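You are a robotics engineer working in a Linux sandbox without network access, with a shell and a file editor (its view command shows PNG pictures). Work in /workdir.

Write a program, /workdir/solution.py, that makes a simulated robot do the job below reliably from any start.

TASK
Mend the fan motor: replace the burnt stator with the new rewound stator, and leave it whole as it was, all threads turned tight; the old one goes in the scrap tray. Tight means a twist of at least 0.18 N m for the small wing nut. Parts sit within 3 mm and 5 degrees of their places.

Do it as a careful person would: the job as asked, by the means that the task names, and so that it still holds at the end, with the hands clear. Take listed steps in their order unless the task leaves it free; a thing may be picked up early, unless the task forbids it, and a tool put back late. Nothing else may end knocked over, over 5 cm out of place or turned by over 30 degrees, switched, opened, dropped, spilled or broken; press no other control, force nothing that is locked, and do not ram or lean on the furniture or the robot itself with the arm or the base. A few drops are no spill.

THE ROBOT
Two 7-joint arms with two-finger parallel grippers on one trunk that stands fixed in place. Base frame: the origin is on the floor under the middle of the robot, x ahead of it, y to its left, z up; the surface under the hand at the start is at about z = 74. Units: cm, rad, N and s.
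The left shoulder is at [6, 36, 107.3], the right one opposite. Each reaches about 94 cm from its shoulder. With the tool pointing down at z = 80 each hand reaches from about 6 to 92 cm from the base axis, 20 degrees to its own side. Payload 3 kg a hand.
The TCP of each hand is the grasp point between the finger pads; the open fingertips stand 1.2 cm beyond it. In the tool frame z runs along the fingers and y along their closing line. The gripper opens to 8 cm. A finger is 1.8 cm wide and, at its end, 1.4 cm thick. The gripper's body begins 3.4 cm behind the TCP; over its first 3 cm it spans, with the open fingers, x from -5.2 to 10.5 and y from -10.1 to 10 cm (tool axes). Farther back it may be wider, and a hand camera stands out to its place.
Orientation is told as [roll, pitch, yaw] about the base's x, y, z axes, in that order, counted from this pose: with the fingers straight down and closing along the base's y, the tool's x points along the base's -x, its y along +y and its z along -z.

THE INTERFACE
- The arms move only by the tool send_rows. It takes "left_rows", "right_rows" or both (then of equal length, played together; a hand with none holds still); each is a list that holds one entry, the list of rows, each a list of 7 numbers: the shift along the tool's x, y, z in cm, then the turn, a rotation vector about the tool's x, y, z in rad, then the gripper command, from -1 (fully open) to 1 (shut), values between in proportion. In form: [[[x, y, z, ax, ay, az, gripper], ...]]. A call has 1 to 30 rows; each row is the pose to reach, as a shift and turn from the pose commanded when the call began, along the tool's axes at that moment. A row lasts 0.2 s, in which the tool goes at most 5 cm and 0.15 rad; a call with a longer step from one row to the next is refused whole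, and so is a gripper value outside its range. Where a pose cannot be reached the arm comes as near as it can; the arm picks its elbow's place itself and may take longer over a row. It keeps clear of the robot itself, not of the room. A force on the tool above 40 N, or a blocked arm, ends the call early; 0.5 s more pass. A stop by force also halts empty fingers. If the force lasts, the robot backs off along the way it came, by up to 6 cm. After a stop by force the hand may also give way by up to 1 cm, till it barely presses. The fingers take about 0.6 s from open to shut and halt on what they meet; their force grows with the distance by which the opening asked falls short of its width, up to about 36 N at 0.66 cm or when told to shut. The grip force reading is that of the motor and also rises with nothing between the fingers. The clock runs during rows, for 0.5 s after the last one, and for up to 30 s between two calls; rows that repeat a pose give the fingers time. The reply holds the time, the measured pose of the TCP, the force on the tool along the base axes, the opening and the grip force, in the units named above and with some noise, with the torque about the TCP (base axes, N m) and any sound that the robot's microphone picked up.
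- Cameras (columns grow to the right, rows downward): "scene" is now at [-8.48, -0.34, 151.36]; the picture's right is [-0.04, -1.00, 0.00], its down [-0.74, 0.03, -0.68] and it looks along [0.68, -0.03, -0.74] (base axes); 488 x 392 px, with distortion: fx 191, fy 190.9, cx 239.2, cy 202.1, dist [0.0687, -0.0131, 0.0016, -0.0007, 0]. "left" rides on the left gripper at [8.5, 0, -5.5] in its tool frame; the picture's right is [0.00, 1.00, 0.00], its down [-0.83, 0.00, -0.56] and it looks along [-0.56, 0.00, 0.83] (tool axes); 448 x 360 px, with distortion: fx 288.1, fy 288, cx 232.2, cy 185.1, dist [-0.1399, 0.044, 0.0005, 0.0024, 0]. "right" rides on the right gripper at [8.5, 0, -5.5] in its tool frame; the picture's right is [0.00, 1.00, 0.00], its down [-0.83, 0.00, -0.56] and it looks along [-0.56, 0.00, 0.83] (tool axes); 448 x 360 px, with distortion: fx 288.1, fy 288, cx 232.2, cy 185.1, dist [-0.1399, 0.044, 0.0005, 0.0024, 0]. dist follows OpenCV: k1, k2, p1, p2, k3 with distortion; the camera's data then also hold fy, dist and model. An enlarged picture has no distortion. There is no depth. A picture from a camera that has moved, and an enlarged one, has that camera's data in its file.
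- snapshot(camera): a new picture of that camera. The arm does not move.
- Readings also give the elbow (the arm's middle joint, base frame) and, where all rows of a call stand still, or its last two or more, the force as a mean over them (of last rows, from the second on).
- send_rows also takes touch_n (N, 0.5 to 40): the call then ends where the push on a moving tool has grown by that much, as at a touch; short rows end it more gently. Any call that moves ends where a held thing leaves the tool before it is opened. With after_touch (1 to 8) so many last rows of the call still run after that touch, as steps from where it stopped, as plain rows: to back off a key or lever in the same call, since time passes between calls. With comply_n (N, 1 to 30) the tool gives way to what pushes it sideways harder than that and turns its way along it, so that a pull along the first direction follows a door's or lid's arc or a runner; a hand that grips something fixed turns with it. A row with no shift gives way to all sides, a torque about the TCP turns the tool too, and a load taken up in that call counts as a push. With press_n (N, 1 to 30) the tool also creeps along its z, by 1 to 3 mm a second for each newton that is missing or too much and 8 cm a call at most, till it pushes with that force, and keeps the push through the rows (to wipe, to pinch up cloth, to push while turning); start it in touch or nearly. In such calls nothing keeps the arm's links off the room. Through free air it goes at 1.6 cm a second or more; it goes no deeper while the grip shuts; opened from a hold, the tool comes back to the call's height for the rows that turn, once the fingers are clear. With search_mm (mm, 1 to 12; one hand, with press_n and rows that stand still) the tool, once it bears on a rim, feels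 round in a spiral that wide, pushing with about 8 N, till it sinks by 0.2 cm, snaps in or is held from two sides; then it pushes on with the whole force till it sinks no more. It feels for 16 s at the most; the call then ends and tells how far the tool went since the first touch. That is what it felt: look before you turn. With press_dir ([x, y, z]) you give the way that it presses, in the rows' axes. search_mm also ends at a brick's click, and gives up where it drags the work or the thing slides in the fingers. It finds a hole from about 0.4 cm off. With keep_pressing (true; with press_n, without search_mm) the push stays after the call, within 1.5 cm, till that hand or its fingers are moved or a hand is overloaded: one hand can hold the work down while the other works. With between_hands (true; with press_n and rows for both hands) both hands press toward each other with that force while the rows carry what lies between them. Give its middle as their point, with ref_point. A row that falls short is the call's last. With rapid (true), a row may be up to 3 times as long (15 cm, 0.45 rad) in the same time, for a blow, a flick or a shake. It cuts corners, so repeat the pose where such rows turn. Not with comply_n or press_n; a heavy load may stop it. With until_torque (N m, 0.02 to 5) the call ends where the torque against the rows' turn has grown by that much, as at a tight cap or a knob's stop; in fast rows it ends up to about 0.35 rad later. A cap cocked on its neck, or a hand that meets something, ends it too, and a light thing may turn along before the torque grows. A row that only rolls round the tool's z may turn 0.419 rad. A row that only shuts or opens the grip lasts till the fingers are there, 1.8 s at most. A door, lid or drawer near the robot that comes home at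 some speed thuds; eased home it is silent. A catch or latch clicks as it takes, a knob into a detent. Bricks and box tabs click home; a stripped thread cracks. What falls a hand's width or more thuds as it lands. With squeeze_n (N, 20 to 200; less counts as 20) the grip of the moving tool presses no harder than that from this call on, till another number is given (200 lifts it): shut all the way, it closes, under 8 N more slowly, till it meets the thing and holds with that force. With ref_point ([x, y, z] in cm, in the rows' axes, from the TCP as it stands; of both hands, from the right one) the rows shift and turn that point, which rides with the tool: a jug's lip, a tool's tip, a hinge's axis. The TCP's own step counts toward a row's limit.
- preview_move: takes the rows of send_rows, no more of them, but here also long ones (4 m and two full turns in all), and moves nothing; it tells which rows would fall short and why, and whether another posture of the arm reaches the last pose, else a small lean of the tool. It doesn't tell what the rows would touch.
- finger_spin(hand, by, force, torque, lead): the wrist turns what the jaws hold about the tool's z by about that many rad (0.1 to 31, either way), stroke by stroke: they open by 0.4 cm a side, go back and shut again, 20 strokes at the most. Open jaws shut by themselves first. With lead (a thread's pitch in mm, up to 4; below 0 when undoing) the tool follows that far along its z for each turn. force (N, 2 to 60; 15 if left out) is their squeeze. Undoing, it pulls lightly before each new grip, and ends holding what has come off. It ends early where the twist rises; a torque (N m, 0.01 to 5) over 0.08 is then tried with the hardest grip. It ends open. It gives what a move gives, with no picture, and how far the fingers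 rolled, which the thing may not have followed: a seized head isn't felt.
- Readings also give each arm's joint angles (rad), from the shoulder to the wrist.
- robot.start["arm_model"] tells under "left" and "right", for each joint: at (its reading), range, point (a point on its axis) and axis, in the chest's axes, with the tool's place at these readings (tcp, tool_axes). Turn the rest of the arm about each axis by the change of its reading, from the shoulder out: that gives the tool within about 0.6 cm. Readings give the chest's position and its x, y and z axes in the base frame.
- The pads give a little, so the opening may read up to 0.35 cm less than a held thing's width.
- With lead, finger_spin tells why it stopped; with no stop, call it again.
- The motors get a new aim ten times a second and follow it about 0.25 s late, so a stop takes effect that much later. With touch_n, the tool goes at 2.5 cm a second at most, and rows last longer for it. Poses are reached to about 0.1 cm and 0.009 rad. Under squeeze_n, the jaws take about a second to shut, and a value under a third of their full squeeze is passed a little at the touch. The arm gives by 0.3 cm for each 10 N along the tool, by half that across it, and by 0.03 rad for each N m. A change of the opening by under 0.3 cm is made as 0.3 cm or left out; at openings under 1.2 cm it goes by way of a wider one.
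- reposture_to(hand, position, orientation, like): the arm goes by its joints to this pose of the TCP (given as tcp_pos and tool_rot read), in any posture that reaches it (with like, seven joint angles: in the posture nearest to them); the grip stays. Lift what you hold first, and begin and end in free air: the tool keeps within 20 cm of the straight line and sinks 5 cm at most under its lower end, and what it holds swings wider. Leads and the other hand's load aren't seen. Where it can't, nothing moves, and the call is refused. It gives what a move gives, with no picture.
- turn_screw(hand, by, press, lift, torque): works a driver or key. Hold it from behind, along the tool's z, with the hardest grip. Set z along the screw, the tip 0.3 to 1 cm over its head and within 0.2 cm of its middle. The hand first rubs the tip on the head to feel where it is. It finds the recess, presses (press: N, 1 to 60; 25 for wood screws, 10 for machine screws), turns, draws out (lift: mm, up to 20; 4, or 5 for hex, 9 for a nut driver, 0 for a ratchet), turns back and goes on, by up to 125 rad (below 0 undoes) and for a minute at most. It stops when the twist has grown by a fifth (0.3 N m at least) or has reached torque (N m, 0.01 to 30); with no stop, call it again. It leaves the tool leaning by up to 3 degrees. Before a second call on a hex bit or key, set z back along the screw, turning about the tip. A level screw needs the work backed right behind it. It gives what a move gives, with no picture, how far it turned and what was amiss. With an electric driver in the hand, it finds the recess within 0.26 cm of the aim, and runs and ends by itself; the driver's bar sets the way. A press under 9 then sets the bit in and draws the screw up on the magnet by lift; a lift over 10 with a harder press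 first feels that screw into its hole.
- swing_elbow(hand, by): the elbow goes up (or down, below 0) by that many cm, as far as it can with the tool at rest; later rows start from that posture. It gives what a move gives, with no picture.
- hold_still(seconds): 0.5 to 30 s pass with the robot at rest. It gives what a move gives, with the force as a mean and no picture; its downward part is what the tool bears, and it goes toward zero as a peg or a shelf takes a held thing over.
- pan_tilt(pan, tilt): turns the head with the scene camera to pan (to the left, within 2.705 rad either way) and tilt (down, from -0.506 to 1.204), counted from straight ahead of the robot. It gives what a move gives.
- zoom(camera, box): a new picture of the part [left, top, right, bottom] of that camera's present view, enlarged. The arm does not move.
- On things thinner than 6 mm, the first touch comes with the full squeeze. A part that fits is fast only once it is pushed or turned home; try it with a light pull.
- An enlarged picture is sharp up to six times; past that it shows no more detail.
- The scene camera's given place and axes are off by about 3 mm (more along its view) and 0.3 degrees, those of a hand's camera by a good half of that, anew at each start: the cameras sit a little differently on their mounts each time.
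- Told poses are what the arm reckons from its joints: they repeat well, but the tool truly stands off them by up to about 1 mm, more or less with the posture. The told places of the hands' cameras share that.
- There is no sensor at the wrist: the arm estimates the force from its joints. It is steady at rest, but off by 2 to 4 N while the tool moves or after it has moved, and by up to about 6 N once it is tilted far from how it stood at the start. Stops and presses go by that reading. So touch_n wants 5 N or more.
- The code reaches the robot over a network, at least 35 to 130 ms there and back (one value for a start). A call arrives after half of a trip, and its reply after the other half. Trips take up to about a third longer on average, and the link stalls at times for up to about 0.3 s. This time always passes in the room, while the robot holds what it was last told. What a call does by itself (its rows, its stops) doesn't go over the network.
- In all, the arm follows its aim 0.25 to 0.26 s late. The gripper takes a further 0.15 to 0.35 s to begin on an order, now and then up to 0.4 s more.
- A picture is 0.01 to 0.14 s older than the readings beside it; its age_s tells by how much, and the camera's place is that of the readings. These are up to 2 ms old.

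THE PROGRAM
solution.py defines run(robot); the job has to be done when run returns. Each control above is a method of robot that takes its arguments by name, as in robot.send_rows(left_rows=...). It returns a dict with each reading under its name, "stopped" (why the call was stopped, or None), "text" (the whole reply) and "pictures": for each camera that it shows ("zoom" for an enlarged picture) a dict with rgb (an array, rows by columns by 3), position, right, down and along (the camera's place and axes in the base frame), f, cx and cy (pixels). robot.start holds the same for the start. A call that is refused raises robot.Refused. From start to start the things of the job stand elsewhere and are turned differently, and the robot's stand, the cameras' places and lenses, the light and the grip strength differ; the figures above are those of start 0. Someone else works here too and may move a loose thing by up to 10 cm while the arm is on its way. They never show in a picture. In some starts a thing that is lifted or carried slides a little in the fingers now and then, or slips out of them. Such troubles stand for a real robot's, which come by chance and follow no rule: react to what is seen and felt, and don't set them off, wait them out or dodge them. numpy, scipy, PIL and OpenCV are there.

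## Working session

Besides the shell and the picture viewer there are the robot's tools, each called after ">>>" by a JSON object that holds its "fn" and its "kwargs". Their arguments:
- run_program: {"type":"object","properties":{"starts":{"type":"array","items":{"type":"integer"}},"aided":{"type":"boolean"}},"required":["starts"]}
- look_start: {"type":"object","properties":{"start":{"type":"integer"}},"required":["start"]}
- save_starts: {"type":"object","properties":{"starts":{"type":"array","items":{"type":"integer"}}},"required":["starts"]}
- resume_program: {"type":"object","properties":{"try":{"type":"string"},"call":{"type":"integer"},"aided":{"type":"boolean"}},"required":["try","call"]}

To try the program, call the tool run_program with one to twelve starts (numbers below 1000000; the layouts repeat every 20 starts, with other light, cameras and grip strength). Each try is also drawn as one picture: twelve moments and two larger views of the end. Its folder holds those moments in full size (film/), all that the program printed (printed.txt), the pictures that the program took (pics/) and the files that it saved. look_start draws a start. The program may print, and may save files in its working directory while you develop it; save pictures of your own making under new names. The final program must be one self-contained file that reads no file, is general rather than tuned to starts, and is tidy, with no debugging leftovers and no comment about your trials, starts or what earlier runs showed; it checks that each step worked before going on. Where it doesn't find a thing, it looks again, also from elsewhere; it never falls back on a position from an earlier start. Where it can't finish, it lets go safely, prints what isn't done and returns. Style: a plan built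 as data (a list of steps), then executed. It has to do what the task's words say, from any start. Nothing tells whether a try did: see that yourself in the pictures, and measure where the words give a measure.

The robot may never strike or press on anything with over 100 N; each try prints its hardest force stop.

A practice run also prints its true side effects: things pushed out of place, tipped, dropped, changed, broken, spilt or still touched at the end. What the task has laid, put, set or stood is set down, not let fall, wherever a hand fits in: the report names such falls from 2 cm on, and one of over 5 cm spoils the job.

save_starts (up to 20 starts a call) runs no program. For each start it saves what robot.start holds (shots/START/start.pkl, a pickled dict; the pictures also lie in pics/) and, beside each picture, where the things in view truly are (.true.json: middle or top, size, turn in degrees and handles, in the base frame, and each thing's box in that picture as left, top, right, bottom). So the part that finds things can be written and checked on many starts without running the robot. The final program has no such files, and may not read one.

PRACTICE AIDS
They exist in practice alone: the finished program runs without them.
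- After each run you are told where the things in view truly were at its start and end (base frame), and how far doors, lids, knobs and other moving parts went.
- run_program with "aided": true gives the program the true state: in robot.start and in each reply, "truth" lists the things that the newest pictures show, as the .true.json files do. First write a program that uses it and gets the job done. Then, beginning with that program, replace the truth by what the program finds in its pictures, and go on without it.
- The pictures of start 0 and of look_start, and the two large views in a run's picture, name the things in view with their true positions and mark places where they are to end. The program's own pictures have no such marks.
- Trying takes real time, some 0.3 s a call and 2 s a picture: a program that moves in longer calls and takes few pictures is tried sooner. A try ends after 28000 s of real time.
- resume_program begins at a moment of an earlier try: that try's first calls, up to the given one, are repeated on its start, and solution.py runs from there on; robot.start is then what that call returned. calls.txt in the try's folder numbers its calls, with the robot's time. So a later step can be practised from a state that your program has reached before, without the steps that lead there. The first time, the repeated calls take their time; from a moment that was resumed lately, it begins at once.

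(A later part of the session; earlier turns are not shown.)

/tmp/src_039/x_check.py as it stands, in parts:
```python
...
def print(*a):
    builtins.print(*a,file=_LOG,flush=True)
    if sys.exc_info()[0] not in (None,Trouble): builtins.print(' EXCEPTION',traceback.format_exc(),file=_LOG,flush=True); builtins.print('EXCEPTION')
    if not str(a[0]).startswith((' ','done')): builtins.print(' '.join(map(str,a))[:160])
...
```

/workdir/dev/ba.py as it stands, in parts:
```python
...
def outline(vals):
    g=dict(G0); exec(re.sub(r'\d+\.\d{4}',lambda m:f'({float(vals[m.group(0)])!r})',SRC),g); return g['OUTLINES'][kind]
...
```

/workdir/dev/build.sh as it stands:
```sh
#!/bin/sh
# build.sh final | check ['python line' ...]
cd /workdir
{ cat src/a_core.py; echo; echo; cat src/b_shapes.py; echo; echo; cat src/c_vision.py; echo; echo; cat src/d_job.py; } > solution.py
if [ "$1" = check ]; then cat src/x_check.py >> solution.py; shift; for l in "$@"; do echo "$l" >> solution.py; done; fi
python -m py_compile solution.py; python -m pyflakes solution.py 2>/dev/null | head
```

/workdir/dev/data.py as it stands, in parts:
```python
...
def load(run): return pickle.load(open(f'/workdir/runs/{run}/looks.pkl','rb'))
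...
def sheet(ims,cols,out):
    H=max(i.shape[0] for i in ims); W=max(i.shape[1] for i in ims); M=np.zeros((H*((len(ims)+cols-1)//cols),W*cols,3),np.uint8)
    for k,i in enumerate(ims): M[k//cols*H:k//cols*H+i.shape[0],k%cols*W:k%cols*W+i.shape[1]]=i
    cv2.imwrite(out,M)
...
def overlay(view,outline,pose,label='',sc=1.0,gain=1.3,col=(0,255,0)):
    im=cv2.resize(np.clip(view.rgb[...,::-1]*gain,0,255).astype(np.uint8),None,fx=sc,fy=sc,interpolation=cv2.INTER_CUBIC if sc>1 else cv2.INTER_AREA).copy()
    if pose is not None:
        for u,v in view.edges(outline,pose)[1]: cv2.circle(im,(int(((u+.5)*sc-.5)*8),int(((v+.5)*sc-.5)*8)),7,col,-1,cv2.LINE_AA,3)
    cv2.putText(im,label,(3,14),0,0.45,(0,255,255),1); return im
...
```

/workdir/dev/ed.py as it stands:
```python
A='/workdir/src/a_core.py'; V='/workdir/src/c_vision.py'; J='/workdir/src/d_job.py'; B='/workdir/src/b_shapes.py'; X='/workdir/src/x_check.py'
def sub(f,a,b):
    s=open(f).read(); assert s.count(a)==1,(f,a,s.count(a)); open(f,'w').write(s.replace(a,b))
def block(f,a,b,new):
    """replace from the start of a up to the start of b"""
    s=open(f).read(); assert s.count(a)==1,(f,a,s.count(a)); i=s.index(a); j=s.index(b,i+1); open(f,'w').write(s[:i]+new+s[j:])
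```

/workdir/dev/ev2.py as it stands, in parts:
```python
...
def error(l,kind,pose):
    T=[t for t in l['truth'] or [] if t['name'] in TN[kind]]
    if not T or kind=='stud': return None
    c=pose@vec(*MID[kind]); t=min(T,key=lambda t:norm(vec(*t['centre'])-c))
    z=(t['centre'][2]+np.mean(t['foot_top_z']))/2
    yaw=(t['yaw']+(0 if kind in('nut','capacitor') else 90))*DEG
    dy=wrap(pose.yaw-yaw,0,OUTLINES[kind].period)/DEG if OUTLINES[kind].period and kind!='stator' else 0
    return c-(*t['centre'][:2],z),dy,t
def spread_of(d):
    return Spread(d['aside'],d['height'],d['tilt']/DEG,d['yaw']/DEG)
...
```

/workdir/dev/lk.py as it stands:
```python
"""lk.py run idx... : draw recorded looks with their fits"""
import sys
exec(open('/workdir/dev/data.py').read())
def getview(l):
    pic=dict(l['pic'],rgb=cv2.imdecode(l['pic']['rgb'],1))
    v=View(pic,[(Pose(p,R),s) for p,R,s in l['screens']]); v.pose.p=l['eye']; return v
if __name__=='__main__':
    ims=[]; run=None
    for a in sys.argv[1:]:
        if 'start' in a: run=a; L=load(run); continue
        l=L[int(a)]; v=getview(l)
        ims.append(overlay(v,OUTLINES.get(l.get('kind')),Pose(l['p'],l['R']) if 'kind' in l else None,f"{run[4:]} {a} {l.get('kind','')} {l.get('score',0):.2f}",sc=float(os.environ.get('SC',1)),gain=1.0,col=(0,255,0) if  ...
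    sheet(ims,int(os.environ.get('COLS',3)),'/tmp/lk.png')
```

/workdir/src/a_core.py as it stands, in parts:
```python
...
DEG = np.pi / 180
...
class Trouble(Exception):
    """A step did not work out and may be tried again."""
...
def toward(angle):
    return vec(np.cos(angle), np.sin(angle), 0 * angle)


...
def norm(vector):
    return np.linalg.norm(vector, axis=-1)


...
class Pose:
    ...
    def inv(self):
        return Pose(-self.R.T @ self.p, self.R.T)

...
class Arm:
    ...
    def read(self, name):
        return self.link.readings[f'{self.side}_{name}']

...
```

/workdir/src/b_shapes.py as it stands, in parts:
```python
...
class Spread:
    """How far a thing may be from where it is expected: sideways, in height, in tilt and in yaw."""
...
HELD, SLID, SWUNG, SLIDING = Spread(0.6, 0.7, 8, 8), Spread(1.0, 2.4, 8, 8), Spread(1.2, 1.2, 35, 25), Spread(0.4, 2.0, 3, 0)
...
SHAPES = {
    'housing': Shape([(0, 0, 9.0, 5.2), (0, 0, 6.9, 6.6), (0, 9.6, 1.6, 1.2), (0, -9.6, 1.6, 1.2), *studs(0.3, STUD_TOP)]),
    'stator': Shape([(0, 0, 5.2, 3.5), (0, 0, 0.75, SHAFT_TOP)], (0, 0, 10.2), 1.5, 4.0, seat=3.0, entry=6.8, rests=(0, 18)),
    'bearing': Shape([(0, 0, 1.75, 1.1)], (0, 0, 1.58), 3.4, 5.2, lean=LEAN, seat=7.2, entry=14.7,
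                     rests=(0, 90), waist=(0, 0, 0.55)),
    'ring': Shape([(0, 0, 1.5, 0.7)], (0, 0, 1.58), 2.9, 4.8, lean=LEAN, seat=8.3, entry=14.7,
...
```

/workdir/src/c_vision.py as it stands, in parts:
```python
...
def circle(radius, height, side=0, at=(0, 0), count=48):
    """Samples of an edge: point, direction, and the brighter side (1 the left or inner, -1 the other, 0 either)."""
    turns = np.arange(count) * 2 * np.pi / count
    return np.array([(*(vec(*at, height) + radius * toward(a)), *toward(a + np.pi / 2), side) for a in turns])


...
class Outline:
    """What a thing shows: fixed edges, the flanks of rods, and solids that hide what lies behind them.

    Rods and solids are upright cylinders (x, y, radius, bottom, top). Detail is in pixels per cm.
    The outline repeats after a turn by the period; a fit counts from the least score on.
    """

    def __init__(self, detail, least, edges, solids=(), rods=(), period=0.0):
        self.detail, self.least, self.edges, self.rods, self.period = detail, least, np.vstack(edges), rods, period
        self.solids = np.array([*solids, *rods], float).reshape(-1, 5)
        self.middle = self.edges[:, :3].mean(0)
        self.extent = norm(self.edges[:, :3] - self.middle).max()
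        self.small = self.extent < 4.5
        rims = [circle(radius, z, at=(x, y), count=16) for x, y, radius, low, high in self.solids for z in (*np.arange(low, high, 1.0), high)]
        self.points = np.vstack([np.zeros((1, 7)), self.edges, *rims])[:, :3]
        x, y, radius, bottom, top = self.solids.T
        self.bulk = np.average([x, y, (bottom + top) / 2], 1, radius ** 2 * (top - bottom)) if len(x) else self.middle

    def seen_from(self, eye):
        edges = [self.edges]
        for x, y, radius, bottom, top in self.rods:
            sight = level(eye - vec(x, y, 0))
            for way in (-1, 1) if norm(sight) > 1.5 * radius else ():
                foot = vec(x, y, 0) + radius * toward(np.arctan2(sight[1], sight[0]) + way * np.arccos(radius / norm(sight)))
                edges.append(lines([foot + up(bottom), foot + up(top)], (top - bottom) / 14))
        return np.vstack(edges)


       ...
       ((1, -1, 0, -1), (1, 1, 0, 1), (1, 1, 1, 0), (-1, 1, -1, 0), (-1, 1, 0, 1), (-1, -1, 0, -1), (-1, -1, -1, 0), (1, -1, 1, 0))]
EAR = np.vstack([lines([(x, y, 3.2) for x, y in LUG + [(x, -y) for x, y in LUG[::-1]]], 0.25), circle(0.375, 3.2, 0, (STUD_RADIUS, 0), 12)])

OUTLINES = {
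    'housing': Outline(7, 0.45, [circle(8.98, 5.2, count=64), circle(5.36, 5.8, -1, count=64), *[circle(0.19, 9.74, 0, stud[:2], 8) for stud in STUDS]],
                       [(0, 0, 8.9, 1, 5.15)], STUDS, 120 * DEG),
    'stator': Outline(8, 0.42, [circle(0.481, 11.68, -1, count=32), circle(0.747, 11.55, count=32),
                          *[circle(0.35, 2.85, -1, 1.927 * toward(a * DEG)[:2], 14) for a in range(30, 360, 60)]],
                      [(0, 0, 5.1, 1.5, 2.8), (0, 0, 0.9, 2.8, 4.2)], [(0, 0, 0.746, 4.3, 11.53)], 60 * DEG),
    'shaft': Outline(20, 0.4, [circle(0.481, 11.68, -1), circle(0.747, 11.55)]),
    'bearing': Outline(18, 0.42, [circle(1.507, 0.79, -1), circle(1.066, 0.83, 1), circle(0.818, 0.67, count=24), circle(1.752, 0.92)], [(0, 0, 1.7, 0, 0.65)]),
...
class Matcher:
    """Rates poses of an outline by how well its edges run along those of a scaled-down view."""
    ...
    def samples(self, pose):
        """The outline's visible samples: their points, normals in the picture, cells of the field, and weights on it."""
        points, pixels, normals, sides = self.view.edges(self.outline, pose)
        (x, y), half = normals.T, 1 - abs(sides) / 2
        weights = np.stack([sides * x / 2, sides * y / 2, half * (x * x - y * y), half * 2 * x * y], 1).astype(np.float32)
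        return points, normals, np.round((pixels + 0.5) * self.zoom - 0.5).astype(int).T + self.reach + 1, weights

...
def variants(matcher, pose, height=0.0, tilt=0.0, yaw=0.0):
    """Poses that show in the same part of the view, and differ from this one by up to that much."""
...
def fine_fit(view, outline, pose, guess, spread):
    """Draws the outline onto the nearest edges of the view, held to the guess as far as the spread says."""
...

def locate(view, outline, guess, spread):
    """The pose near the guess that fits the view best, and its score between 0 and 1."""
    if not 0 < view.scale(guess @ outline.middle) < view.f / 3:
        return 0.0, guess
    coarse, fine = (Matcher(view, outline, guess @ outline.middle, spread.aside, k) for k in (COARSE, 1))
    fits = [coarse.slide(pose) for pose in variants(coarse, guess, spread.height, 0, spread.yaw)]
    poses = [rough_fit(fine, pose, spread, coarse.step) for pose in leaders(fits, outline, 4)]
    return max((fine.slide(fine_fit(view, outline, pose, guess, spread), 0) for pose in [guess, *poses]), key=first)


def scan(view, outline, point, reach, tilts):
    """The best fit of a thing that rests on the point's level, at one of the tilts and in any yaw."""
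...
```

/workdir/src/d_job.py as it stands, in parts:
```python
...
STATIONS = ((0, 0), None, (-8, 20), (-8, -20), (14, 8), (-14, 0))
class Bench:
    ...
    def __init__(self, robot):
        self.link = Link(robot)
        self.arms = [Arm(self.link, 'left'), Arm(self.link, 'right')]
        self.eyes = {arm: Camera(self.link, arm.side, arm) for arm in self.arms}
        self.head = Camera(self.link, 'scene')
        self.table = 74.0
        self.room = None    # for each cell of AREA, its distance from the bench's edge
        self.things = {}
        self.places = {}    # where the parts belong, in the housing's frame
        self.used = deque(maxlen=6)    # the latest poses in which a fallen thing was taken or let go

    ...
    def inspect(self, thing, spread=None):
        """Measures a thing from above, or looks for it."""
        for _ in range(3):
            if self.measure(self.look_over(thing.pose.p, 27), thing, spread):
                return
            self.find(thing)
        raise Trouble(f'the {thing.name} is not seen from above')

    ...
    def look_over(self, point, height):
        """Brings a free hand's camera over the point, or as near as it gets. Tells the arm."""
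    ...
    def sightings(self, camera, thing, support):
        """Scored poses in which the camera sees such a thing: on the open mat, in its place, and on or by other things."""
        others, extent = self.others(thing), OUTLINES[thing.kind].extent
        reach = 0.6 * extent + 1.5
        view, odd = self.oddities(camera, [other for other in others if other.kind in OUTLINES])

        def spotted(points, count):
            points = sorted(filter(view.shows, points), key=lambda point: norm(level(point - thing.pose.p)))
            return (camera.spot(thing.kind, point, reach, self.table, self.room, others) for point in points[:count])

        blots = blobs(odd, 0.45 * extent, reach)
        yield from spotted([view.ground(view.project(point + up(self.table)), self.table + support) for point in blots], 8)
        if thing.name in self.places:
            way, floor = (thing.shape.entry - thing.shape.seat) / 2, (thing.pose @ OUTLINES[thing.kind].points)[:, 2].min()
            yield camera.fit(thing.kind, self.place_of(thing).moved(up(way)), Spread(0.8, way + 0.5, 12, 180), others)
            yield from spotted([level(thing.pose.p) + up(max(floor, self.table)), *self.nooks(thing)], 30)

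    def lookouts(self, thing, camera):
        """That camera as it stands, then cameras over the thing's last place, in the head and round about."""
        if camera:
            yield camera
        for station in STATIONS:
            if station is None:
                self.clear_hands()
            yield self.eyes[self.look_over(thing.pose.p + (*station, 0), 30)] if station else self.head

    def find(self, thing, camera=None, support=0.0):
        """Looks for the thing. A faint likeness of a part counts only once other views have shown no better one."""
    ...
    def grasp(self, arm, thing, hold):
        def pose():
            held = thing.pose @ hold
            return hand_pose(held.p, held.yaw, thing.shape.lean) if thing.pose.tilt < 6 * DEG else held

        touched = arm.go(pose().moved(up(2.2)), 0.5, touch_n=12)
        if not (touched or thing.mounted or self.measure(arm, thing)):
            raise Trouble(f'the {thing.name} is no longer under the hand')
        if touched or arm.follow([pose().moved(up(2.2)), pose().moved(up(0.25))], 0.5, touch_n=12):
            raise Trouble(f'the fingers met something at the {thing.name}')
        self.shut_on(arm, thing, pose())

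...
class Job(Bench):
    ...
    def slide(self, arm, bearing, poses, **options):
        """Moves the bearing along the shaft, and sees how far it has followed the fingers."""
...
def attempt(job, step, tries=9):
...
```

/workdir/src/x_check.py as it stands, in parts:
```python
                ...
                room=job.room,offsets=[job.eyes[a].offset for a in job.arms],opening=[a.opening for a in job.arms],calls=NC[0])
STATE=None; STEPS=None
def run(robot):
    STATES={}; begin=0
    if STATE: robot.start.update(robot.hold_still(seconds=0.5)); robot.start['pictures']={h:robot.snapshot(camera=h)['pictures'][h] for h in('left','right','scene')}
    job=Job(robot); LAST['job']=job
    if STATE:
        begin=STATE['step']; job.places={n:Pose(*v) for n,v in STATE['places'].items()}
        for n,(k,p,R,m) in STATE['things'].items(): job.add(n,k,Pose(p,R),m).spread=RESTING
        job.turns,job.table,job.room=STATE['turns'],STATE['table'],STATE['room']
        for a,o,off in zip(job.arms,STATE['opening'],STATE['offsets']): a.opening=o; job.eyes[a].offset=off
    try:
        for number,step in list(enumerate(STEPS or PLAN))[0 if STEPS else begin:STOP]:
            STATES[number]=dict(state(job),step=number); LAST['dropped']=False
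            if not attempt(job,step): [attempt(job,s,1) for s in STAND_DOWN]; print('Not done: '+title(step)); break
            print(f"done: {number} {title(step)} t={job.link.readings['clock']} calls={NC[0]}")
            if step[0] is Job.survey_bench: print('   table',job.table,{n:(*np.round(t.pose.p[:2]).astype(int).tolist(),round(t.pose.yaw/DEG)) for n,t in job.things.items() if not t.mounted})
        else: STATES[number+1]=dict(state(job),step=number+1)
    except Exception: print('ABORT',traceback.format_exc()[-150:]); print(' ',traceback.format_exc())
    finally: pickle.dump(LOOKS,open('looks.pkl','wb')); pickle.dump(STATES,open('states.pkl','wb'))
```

```bash
cd /workdir && export OMP_NUM_THREADS=1 OPENBLAS_NUM_THREADS=1; cat > /tmp/p1.py <<'EOF'
exec(open('/workdir/dev/ev2.py').read().split("\nif __name__")[0])
O=OUTLINES['stator']; R=collections.defaultdict(list)
def parts(v,P):
    m=Matcher(v,O,P@O.middle,0); pts,_,(u,w),W=m.samples(P); r=(W*m.field[w,u]).sum(1); z=(P.inv()@pts)[:,2]
    g=np.digitize(z,(3.5,11.5)); return [r[g==k].sum()/((g==k).sum()+4) for k in range(3)],[int((g==k).sum()) for k in range(3)]
for run in sorted(glob.glob('/workdir/runs/03[568]_*')+glob.glob('/workdir/runs/040_*')):
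    run=os.path.basename(run)
    for k,l in enumerate(load(run)):
        if l.get('kind')!='stator' or not l['ok']: continue
        v=getview(l); P=Pose(l['p'],l['R']); s,n=parts(v,P); e=error(l,'stator',P)
        bad=(run=='040_start73' and k>=144) or (e is not None and norm(e[0])>0.8)
        held=l['tag']=='measure' and l['args'][1]['aside']==HELD.aside
        if (bad and k<152) or min(s[0],s[2])<0.4 or P.tilt>6*DEG: print(run,k,l['tag'],l['cam'],'BAD' if bad else '',f"{l['score']:.2f} tilt {P.tilt/DEG:.0f}",np.array(s),n,'held' if held else '')
        if not bad: R[l['tag'],l['cam']=='scene',held].append([l['score'],*s,*n])
for k,r in R.items(): r=np.array(r); print(k,len(r),'min',r.min(0),'5%',np.percentile(r,5,axis=0),'med',np.median(r,0))
EOF
python /tmp/p1.py
```

```text
035_start40 18 spot scene BAD 0.83 tilt 0 [0.9  0.63 0.86] [70, 28, 64] 
035_start41 20 spot scene BAD 0.80 tilt 0 [0.9  0.44 0.88] [74, 28, 64] 
035_start42 21 spot scene BAD 0.80 tilt 0 [0.9  0.61 0.77] [73, 28, 64] 
035_start43 25 spot scene  0.51 tilt 8 [0.73 0.49 0.31] [75, 28, 64] 
035_start43 26 spot scene BAD 0.79 tilt 0 [0.89 0.56 0.84] [75, 28, 64] 
035_start44 26 spot scene BAD 0.77 tilt 1 [0.89 0.59 0.77] [71, 28, 64] 
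035_start45 24 spot scene BAD 0.82 tilt 0 [0.9  0.68 0.82] [70, 28, 64] 
035_start46 21 spot scene BAD 0.82 tilt 1 [0.91 0.51 0.86] [70, 28, 64] 
035_start47 24 spot scene BAD 0.80 tilt 0 [0.9  0.59 0.84] [70, 28, 64] 
035_start48 20 spot scene BAD 0.77 tilt 1 [0.89 0.35 0.83] [75, 28, 64] 
035_start50 22 spot scene BAD 0.79 tilt 0 [0.9  0.57 0.79] [70, 28, 64] 
035_start51 26 spot scene BAD 0.79 tilt 1 [0.89 0.5  0.8 ] [70, 28, 64] 
036_start60 18 spot scene BAD 0.83 tilt 0 [0.91 0.66 0.81] [70, 28, 64] 
036_start61 20 spot scene BAD 0.77 tilt 1 [0.91 0.37 0.84] [74, 28, 64] 
036_start62 21 spot scene BAD 0.81 tilt 0 [0.88 0.57 0.86] [72, 28, 64] 
036_start63 23 spot scene BAD 0.80 tilt 0 [0.87 0.62 0.84] [75, 28, 64] 
036_start65 26 spot scene BAD 0.78 tilt 1 [0.89 0.54 0.8 ] [70, 28, 64] 
036_start66 23 spot scene BAD 0.82 tilt 0 [0.91 0.51 0.88] [70, 28, 64] 
036_start67 24 spot scene BAD 0.53 tilt 18 [0.45 0.44 0.63] [70, 28, 64] 
036_start67 25 spot scene BAD 0.80 tilt 0 [0.91 0.62 0.81] [70, 28, 64] 
036_start68 20 spot scene BAD 0.76 tilt 1 [0.9  0.4  0.75] [75, 28, 64] 
036_start69 23 spot scene BAD 0.81 tilt 1 [0.9  0.63 0.79] [70, 28, 64] 
036_start70 23 spot scene BAD 0.78 tilt 0 [0.9  0.61 0.78] [70, 28, 64] 
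036_start71 38 spot scene BAD 0.79 tilt 1 [0.9  0.57 0.8 ] [70, 28, 64] 
038_start52 33 spot scene BAD 0.78 tilt 0 [0.92 0.53 0.78] [70, 28, 64] 
038_start53 33 spot scene BAD 0.49 tilt 13 [0.34 0.47 0.71] [70, 28, 64] 
038_start53 34 spot scene BAD 0.81 tilt 1 [0.92 0.57 0.86] [70, 28, 64] 
038_start54 37 spot scene BAD 0.81 tilt 1 [0.91 0.55 0.82] [70, 28, 64] 
038_start55 36 spot scene BAD 0.81 tilt 0 [0.92 0.55 0.84] [70, 28, 64] 
038_start56 31 spot scene BAD 0.76 tilt 1 [0.9  0.51 0.79] [75, 28, 64] 
038_start57 35 spot scene BAD 0.82 tilt 0 [0.92 0.45 0.87] [70, 28, 64] 
038_start58 31 spot scene BAD 0.79 tilt 1 [0.88 0.53 0.79] [74, 28, 64] 
038_start59 32 spot scene BAD 0.81 tilt 1 [0.91 0.41 0.88] [77, 28, 64] 
038_start80 28 spot scene BAD 0.79 tilt 1 [0.9  0.64 0.83] [70, 28, 64] 
038_start81 32 spot scene BAD 0.77 tilt 1 [0.9  0.31 0.87] [74, 28, 64] 
038_start83 36 spot scene BAD 0.77 tilt 0 [0.86 0.47 0.83] [74, 28, 64] 
040_start73 33 spot scene  0.55 tilt 17 [0.48 0.48 0.67] [70, 28, 64] 
040_start73 144 measure left BAD 0.67 tilt 1 [0.73 0.66 0.66] [84, 28, 64] 
040_start73 148 spot right BAD 0.60 tilt 23 [0.83 0.   0.45] [68, 0, 64] 
040_start73 149 measure right BAD 0.51 tilt 22 [0.24 0.5  0.76] [41, 28, 64] 
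040_start73 150 measure right BAD 0.44 tilt 22 [0.21 0.22 0.68] [29, 28, 64] 
040_start73 151 measure right BAD 0.48 tilt 24 [0.2  0.43 0.68] [39, 28, 64] 
040_start73 153 measure right BAD 0.52 tilt 24 [0.22 0.43 0.69] [34, 28, 64] 
040_start73 155 measure right BAD 0.50 tilt 24 [0.22 0.46 0.69] [37, 28, 64] 
040_start73 157 measure right BAD 0.51 tilt 24 [0.21 0.45 0.68] [37, 28, 64] 
040_start73 159 measure right BAD 0.48 tilt 24 [0.19 0.45 0.69] [36, 28, 64] 
040_start73 161 measure right BAD 0.48 tilt 23 [0.15 0.43 0.69] [37, 28, 64] 
040_start73 163 measure right BAD 0.50 tilt 23 [0.26 0.48 0.68] [30, 28, 64] 
040_start73 165 measure right BAD 0.51 tilt 22 [0.21 0.47 0.71] [33, 28, 64] 
040_start85 34 spot scene  0.43 tilt 13 [0.22 0.47 0.63] [70, 28, 64] 
040_start87 35 spot scene  0.53 tilt 9 [0.72 0.62 0.35] [70, 28, 64] 
('measure', False, False) 249 min [ 0.45  0.41  0.    0.42 47.    0.   64.  ] 5% [ 0.61  0.55  0.    0.65 52.    0.   64.  ] med [ 0.78  0.92  0.48  0.8  70.   28.   64.  ]
('measure', False, True) 161 min [ 0.68  0.84  0.2   0.59 70.   28.   58.  ] 5% [ 0.71  0.87  0.25  0.72 70.   28.   64.  ] med [ 0.75  0.91  0.39  0.79 70.   28.   64.  ]
('spot', True, False) 19 min [ 0.43  0.22  0.39  0.31 70.   28.   64.  ] 5% [ 0.51  0.45  0.41  0.35 70.   28.   64.  ] med [ 0.79  0.9   0.57  0.79 70.   28.   64.  ]
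('spot', False, False) 1 min [ 0.79  0.91  0.3   0.89 66.   28.   64.  ] 5% [ 0.79  0.91  0.3   0.89 66.   28.   64.  ] med [ 0.79  0.91  0.3   0.89 66.   28.   64.  ]
```

```bash
cd /workdir && export OMP_NUM_THREADS=1 OPENBLAS_NUM_THREADS=1; cp -r src /tmp/src_040; cat > /tmp/e6.py <<'EOF'
exec(open('/workdir/dev/ed.py').read())
sub(V,'''    The outline repeats after a turn by the period; a fit counts from the least score on.
    """

    def __init__(self, detail, least, edges, solids=(), rods=(), period=0.0):
        self.detail, self.least, self.edges, self.rods, self.period = detail, least, np.vstack(edges), rods, period
''','''    The outline repeats after a turn by the period; a fit counts from the least score on.
    A long thing has two ends, which are outlines of their own.
    """

    def __init__(self, detail, least, edges, solids=(), rods=(), period=0.0, ends=()):
        self.detail, self.least, self.edges, self.rods, self.period, self.ends = detail, least, np.vstack(edges), rods, period, ends
''')
block(V,"    'stator': Outline(","    'shaft': Outline(","""    'stator': Outline(8, 0.55, SHAFT_END + HOLES, [(0, 0, 5.1, 1.5, 2.8), (0, 0, 0.9, 2.8, 4.2)], [(0, 0, 0.746, 4.3, 11.53)], 60 * DEG,
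                      (Outline(8, 0, SHAFT_END), Outline(8, 0, HOLES, period=60 * DEG))),
""")
sub(V,"EAR = np.vstack(","""SHAFT_END = [circle(0.481, 11.68, -1, count=32), circle(0.747, 11.55, count=32)]
HOLES = [circle(0.35, 2.85, -1, 1.927 * toward(angle * DEG)[:2], 14) for angle in range(30, 360, 60)]
EAR = np.vstack(""")
sub(V,'''def locate(view, outline, guess, spread):''','''def swung(view, pose, fixed, loose):
    """The pose, swung about one end of the thing till the other end lies where it is best seen."""
    pivot, old = pose @ fixed.middle, pose.R @ (loose.middle - fixed.middle)
    matcher = Matcher(view, loose, pivot + old, 0.6 * norm(old))
    _, found = max((matcher.slide(variant) for variant in variants(matcher, pose, 1.5, 0, np.pi)), key=first)
    sight = view.pose.p + np.linspace(0.5, 1.5, 400)[:, None] * (found @ loose.middle - view.pose.p) - pivot
    new = sight[np.argmin(abs(norm(sight) - norm(old)) + 0.05 * norm(sight - old))]
    return Pose(pivot, Rotation.align_vectors([new], [old])[0].as_matrix() @ found.R) @ Pose(-fixed.middle)


def locate(view, outline, guess, spread):''')
sub(V,'''    return max((fine.slide(fine_fit(view, outline, pose, guess, spread), 0) for pose in [guess, *poses]), key=first)
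''','''    best = max((fine.slide(fine_fit(view, outline, pose, guess, spread), 0) for pose in [guess, *poses]), key=first)
    for ends in (outline.ends, outline.ends[::-1], outline.ends):
        if ends and best[0] < outline.least + 0.17:
            pose = swung(view, best[1], *ends)
            best = max(best, fine.slide(fine_fit(view, outline, pose, pose, Spread(2.5, 2.5, 10, 10)), 0), key=first)
    return best
''')
sub(J,"Spread(0.8, way + 0.5, 12, 180)","Spread(max(extent / 2, 0.8), way + 0.5, 12, 180)")
EOF
python /tmp/e6.py; cat > dev/redo.py <<'EOF'
"""re-run recorded looks with the present vision code and draw them: redo.py run idx..."""
exec(open('/workdir/dev/ev2.py').read().split("\nif __name__")[0])
ims=[]
for a in sys.argv[1:]:
    if 'start' in a: run=a; L=load(run); continue
    l=L[int(a)]; v=getview(l); kind=l['kind']; O=OUTLINES[kind]; t0=time.time()
    if l['tag']=='spot': s,p=scan(v,O,*l['args'][:2],SHAPES[kind].rests)
    else:
        sp=spread_of(l['args'][1])
        if kind=='stator': sp.yaw=30*DEG
        s,p=locate(v,O,Pose(*l['args'][0]),sp)
    e=error(l,kind,p)
    print(run,a,l['tag'],kind,f"{s:.2f} (was {l['score']:.2f}) p={p.p} tilt {p.tilt/DEG:.1f} axis {p.R[:,2]} {time.time()-t0:.1f}s",e and (e[0],e[2]['tilt']))
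    ims.append(overlay(v,O,p,f"{run[4:]} {a} {s:.2f}",sc=float(os.environ.get('SC',1)),gain=1.2,col=(0,255,0) if s>O.least else (0,0,255)))
sheet(ims,int(os.environ.get('COLS',3)),'/tmp/lk.png')
EOF
python dev/redo.py 040_start73 144 145 147 148 149 150 151 152 153 33
```

```text
040_start73 144 measure stator 0.68 (was 0.67) p=[53.18 -0.39 76.67] tilt 0.7 axis [0.01 0.01 1.  ] 0.7s None
040_start73 145 measure stator 0.82 (was 0.35) p=[53.23  0.49 77.63] tilt 16.6 axis [ 0.02 -0.28  0.96] 0.3s None
040_start73 147 measure stator 0.80 (was 0.40) p=[53.24  0.51 77.61] tilt 16.5 axis [ 0.02 -0.28  0.96] 0.6s None
040_start73 148 spot stator 0.83 (was 0.60) p=[53.25  0.52 77.5 ] tilt 16.6 axis [ 0.03 -0.28  0.96] 1.7s None
040_start73 149 measure stator 0.76 (was 0.51) p=[53.21  0.48 77.64] tilt 16.6 axis [ 0.02 -0.29  0.96] 0.3s None
040_start73 150 measure stator 0.44 (was 0.44) p=[57.66  1.32 76.64] tilt 22.3 axis [-0.24 -0.29  0.93] 0.3s None
040_start73 151 measure stator 0.48 (was 0.48) p=[58.02  1.64 76.79] tilt 23.9 axis [-0.25 -0.32  0.91] 0.3s None
040_start73 152 measure stator 0.20 (was 0.20) p=[57.52  1.98 77.13] tilt 25.6 axis [-0.27 -0.33  0.9 ] 0.4s None
040_start73 153 measure stator 0.52 (was 0.52) p=[57.89  1.61 76.8 ] tilt 23.6 axis [-0.24 -0.32  0.92] 0.3s None
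040_start73 33 spot stator 0.81 (was 0.55) p=[47.17 28.24 75.57] tilt 0.1 axis [ 0. -0.  1.] 2.2s None
```

```bash
cd /workdir && export OMP_NUM_THREADS=1 OPENBLAS_NUM_THREADS=1; cat > /tmp/p2.py <<'EOF'
exec(open('/workdir/dev/ev2.py').read().split("\nif __name__")[0])
O=OUTLINES['stator']; n=0
for run in sorted(glob.glob('/workdir/runs/03[568]_*')+glob.glob('/workdir/runs/040_*')):
    run=os.path.basename(run)
    for k,l in enumerate(load(run)):
        if l.get('kind')!='stator' or l['tag']!='measure' or l['score']>=0.72 or (run=='040_start73' and k>=144): continue
        v=getview(l); sp=spread_of(l['args'][1]); sp.yaw=30*DEG; s,p=locate(v,O,Pose(*l['args'][0]),sp); e=error(l,'stator',p); n+=1
        if s<0.62 or norm(p.p-l['p'])>0.05: print(run,k,f"{s:.2f} was {l['score']:.2f} d={p.p-l['p']} tilt {p.tilt/DEG:.1f} z {p.p[2]:.1f} eye {v.pose.p-p.p}",e and e[0])
print(n)
EOF
python /tmp/p2.py
```

```text
035_start40 123 0.45 was 0.45 d=[-0. -0.  0.] tilt 0.2 z 77.2 eye [ 0.08 -2.01 27.74] [-0.02 -0.02  0.18]
035_start41 154 0.45 was 0.45 d=[-0.  0. -0.] tilt 0.4 z 77.2 eye [ 0.02 -2.15 27.59] [-0.04  0.02  0.21]
035_start41 158 0.48 was 0.48 d=[0. 0. 0.] tilt 0.4 z 77.2 eye [-0.1  -2.22 27.61] [-0.07  0.01  0.23]
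035_start41 168 0.62 was 0.61 d=[ 0.    0.   -0.01] tilt 0.3 z 77.2 eye [ 0.09 -2.09 27.67] [-0.07  0.03  0.19]
035_start42 132 0.48 was 0.48 d=[0. 0. 0.] tilt 1.8 z 77.1 eye [ 0.13 -2.23 27.55] [ 0.03 -0.1   0.15]
035_start42 136 0.54 was 0.53 d=[ 0.01 -0.01  0.07] tilt 1.8 z 77.2 eye [ 0.22 -2.18 27.4 ] [ 0.01 -0.13  0.27]
035_start42 151 0.53 was 0.53 d=[-0.   -0.    0.02] tilt 1.9 z 77.3 eye [ 0.1  -2.13 27.5 ] [ 0.01 -0.11  0.29]
035_start42 160 0.62 was 0.62 d=[0. 0. 0.] tilt 0.1 z 77.2 eye [ 0.01 -2.06 27.47] [-0.03  0.    0.21]
035_start43 129 0.55 was 0.55 d=[ 0.  0. -0.] tilt 0.3 z 77.1 eye [-0.32 -2.19 27.55] [-0.01  0.04  0.16]
035_start44 156 0.47 was 0.47 d=[0. 0. 0.] tilt 0.1 z 77.1 eye [ 0.08 -2.12 27.91] [-0.05 -0.05  0.17]
035_start46 126 0.62 was 0.62 d=[0. 0. 0.] tilt 0.1 z 77.2 eye [-0.03  2.3  27.32] [0.02 0.01 0.19]
035_start47 127 0.57 was 0.57 d=[0. 0. 0.] tilt 0.2 z 77.1 eye [ 0.07  2.14 27.81] [ 0.01 -0.05  0.14]
035_start49 113 0.53 was 0.53 d=[0. 0. 0.] tilt 0.2 z 77.2 eye [-0.21 -2.11 27.47] [-0.06  0.04  0.19]
035_start50 134 0.52 was 0.52 d=[ 0.   -0.    0.01] tilt 0.0 z 77.2 eye [ 0.11 -2.3  27.39] [-0.05  0.04  0.25]
035_start51 117 0.53 was 0.53 d=[-0. -0. -0.] tilt 0.1 z 77.2 eye [-0.03 -2.33 27.96] [-0.01 -0.08  0.22]
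040_start75 114 0.45 was 0.11 d=[ 0.47 -0.6   0.78] tilt 21.0 z 74.9 eye [-6.52  3.56 21.24] None
50
```

```bash
cd /workdir && cat > /tmp/e7.py <<'EOF'
exec(open('/workdir/dev/ed.py').read())
sub(J,'''            raise Trouble(f'the {thing.name} is no longer under the hand')''','''            self.find(thing)
            raise Trouble(f'the {thing.name} was no longer under the hand')''')
sub(J,'''            yield camera
        for station in STATIONS:''','''            yield camera
        self.searches += 1
        point = thing.pose.p + 4 * toward(2.4 * self.searches)
        for station in STATIONS:''')
sub(J,"self.look_over(thing.pose.p + (*station, 0), 30)","self.look_over(point + (*station, 0), 30)")
sub(J,'"""That camera as it stands, then cameras over the thing\'s last place, in the head and round about."""','"""That camera as it stands, then cameras over the thing\'s last place, in the head and round about. No two searches look alike."""')
sub(J,"        self.used = deque(","        self.searches = 0\n        self.used = deque(")
sub(X,"""            if not attempt(job,step): [attempt""","""            if step[0] in CYCLE: LAST['dropped']=False
            if not attempt(job,step): [attempt""")
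sub(X,"STATE=None; STEPS=None","STATE=None; STEPS=None; CYCLE=()")
EOF
python /tmp/e7.py; dev/build.sh check 'LIMIT=1900' "STEPS=PLAN[:15]+[(Job.scrap,'burnt stator'),(Job.fit,'burnt stator')]*4" "INJECT={'stator':1.0}" "SPAN=4.2"
```

```text
(no output)
```

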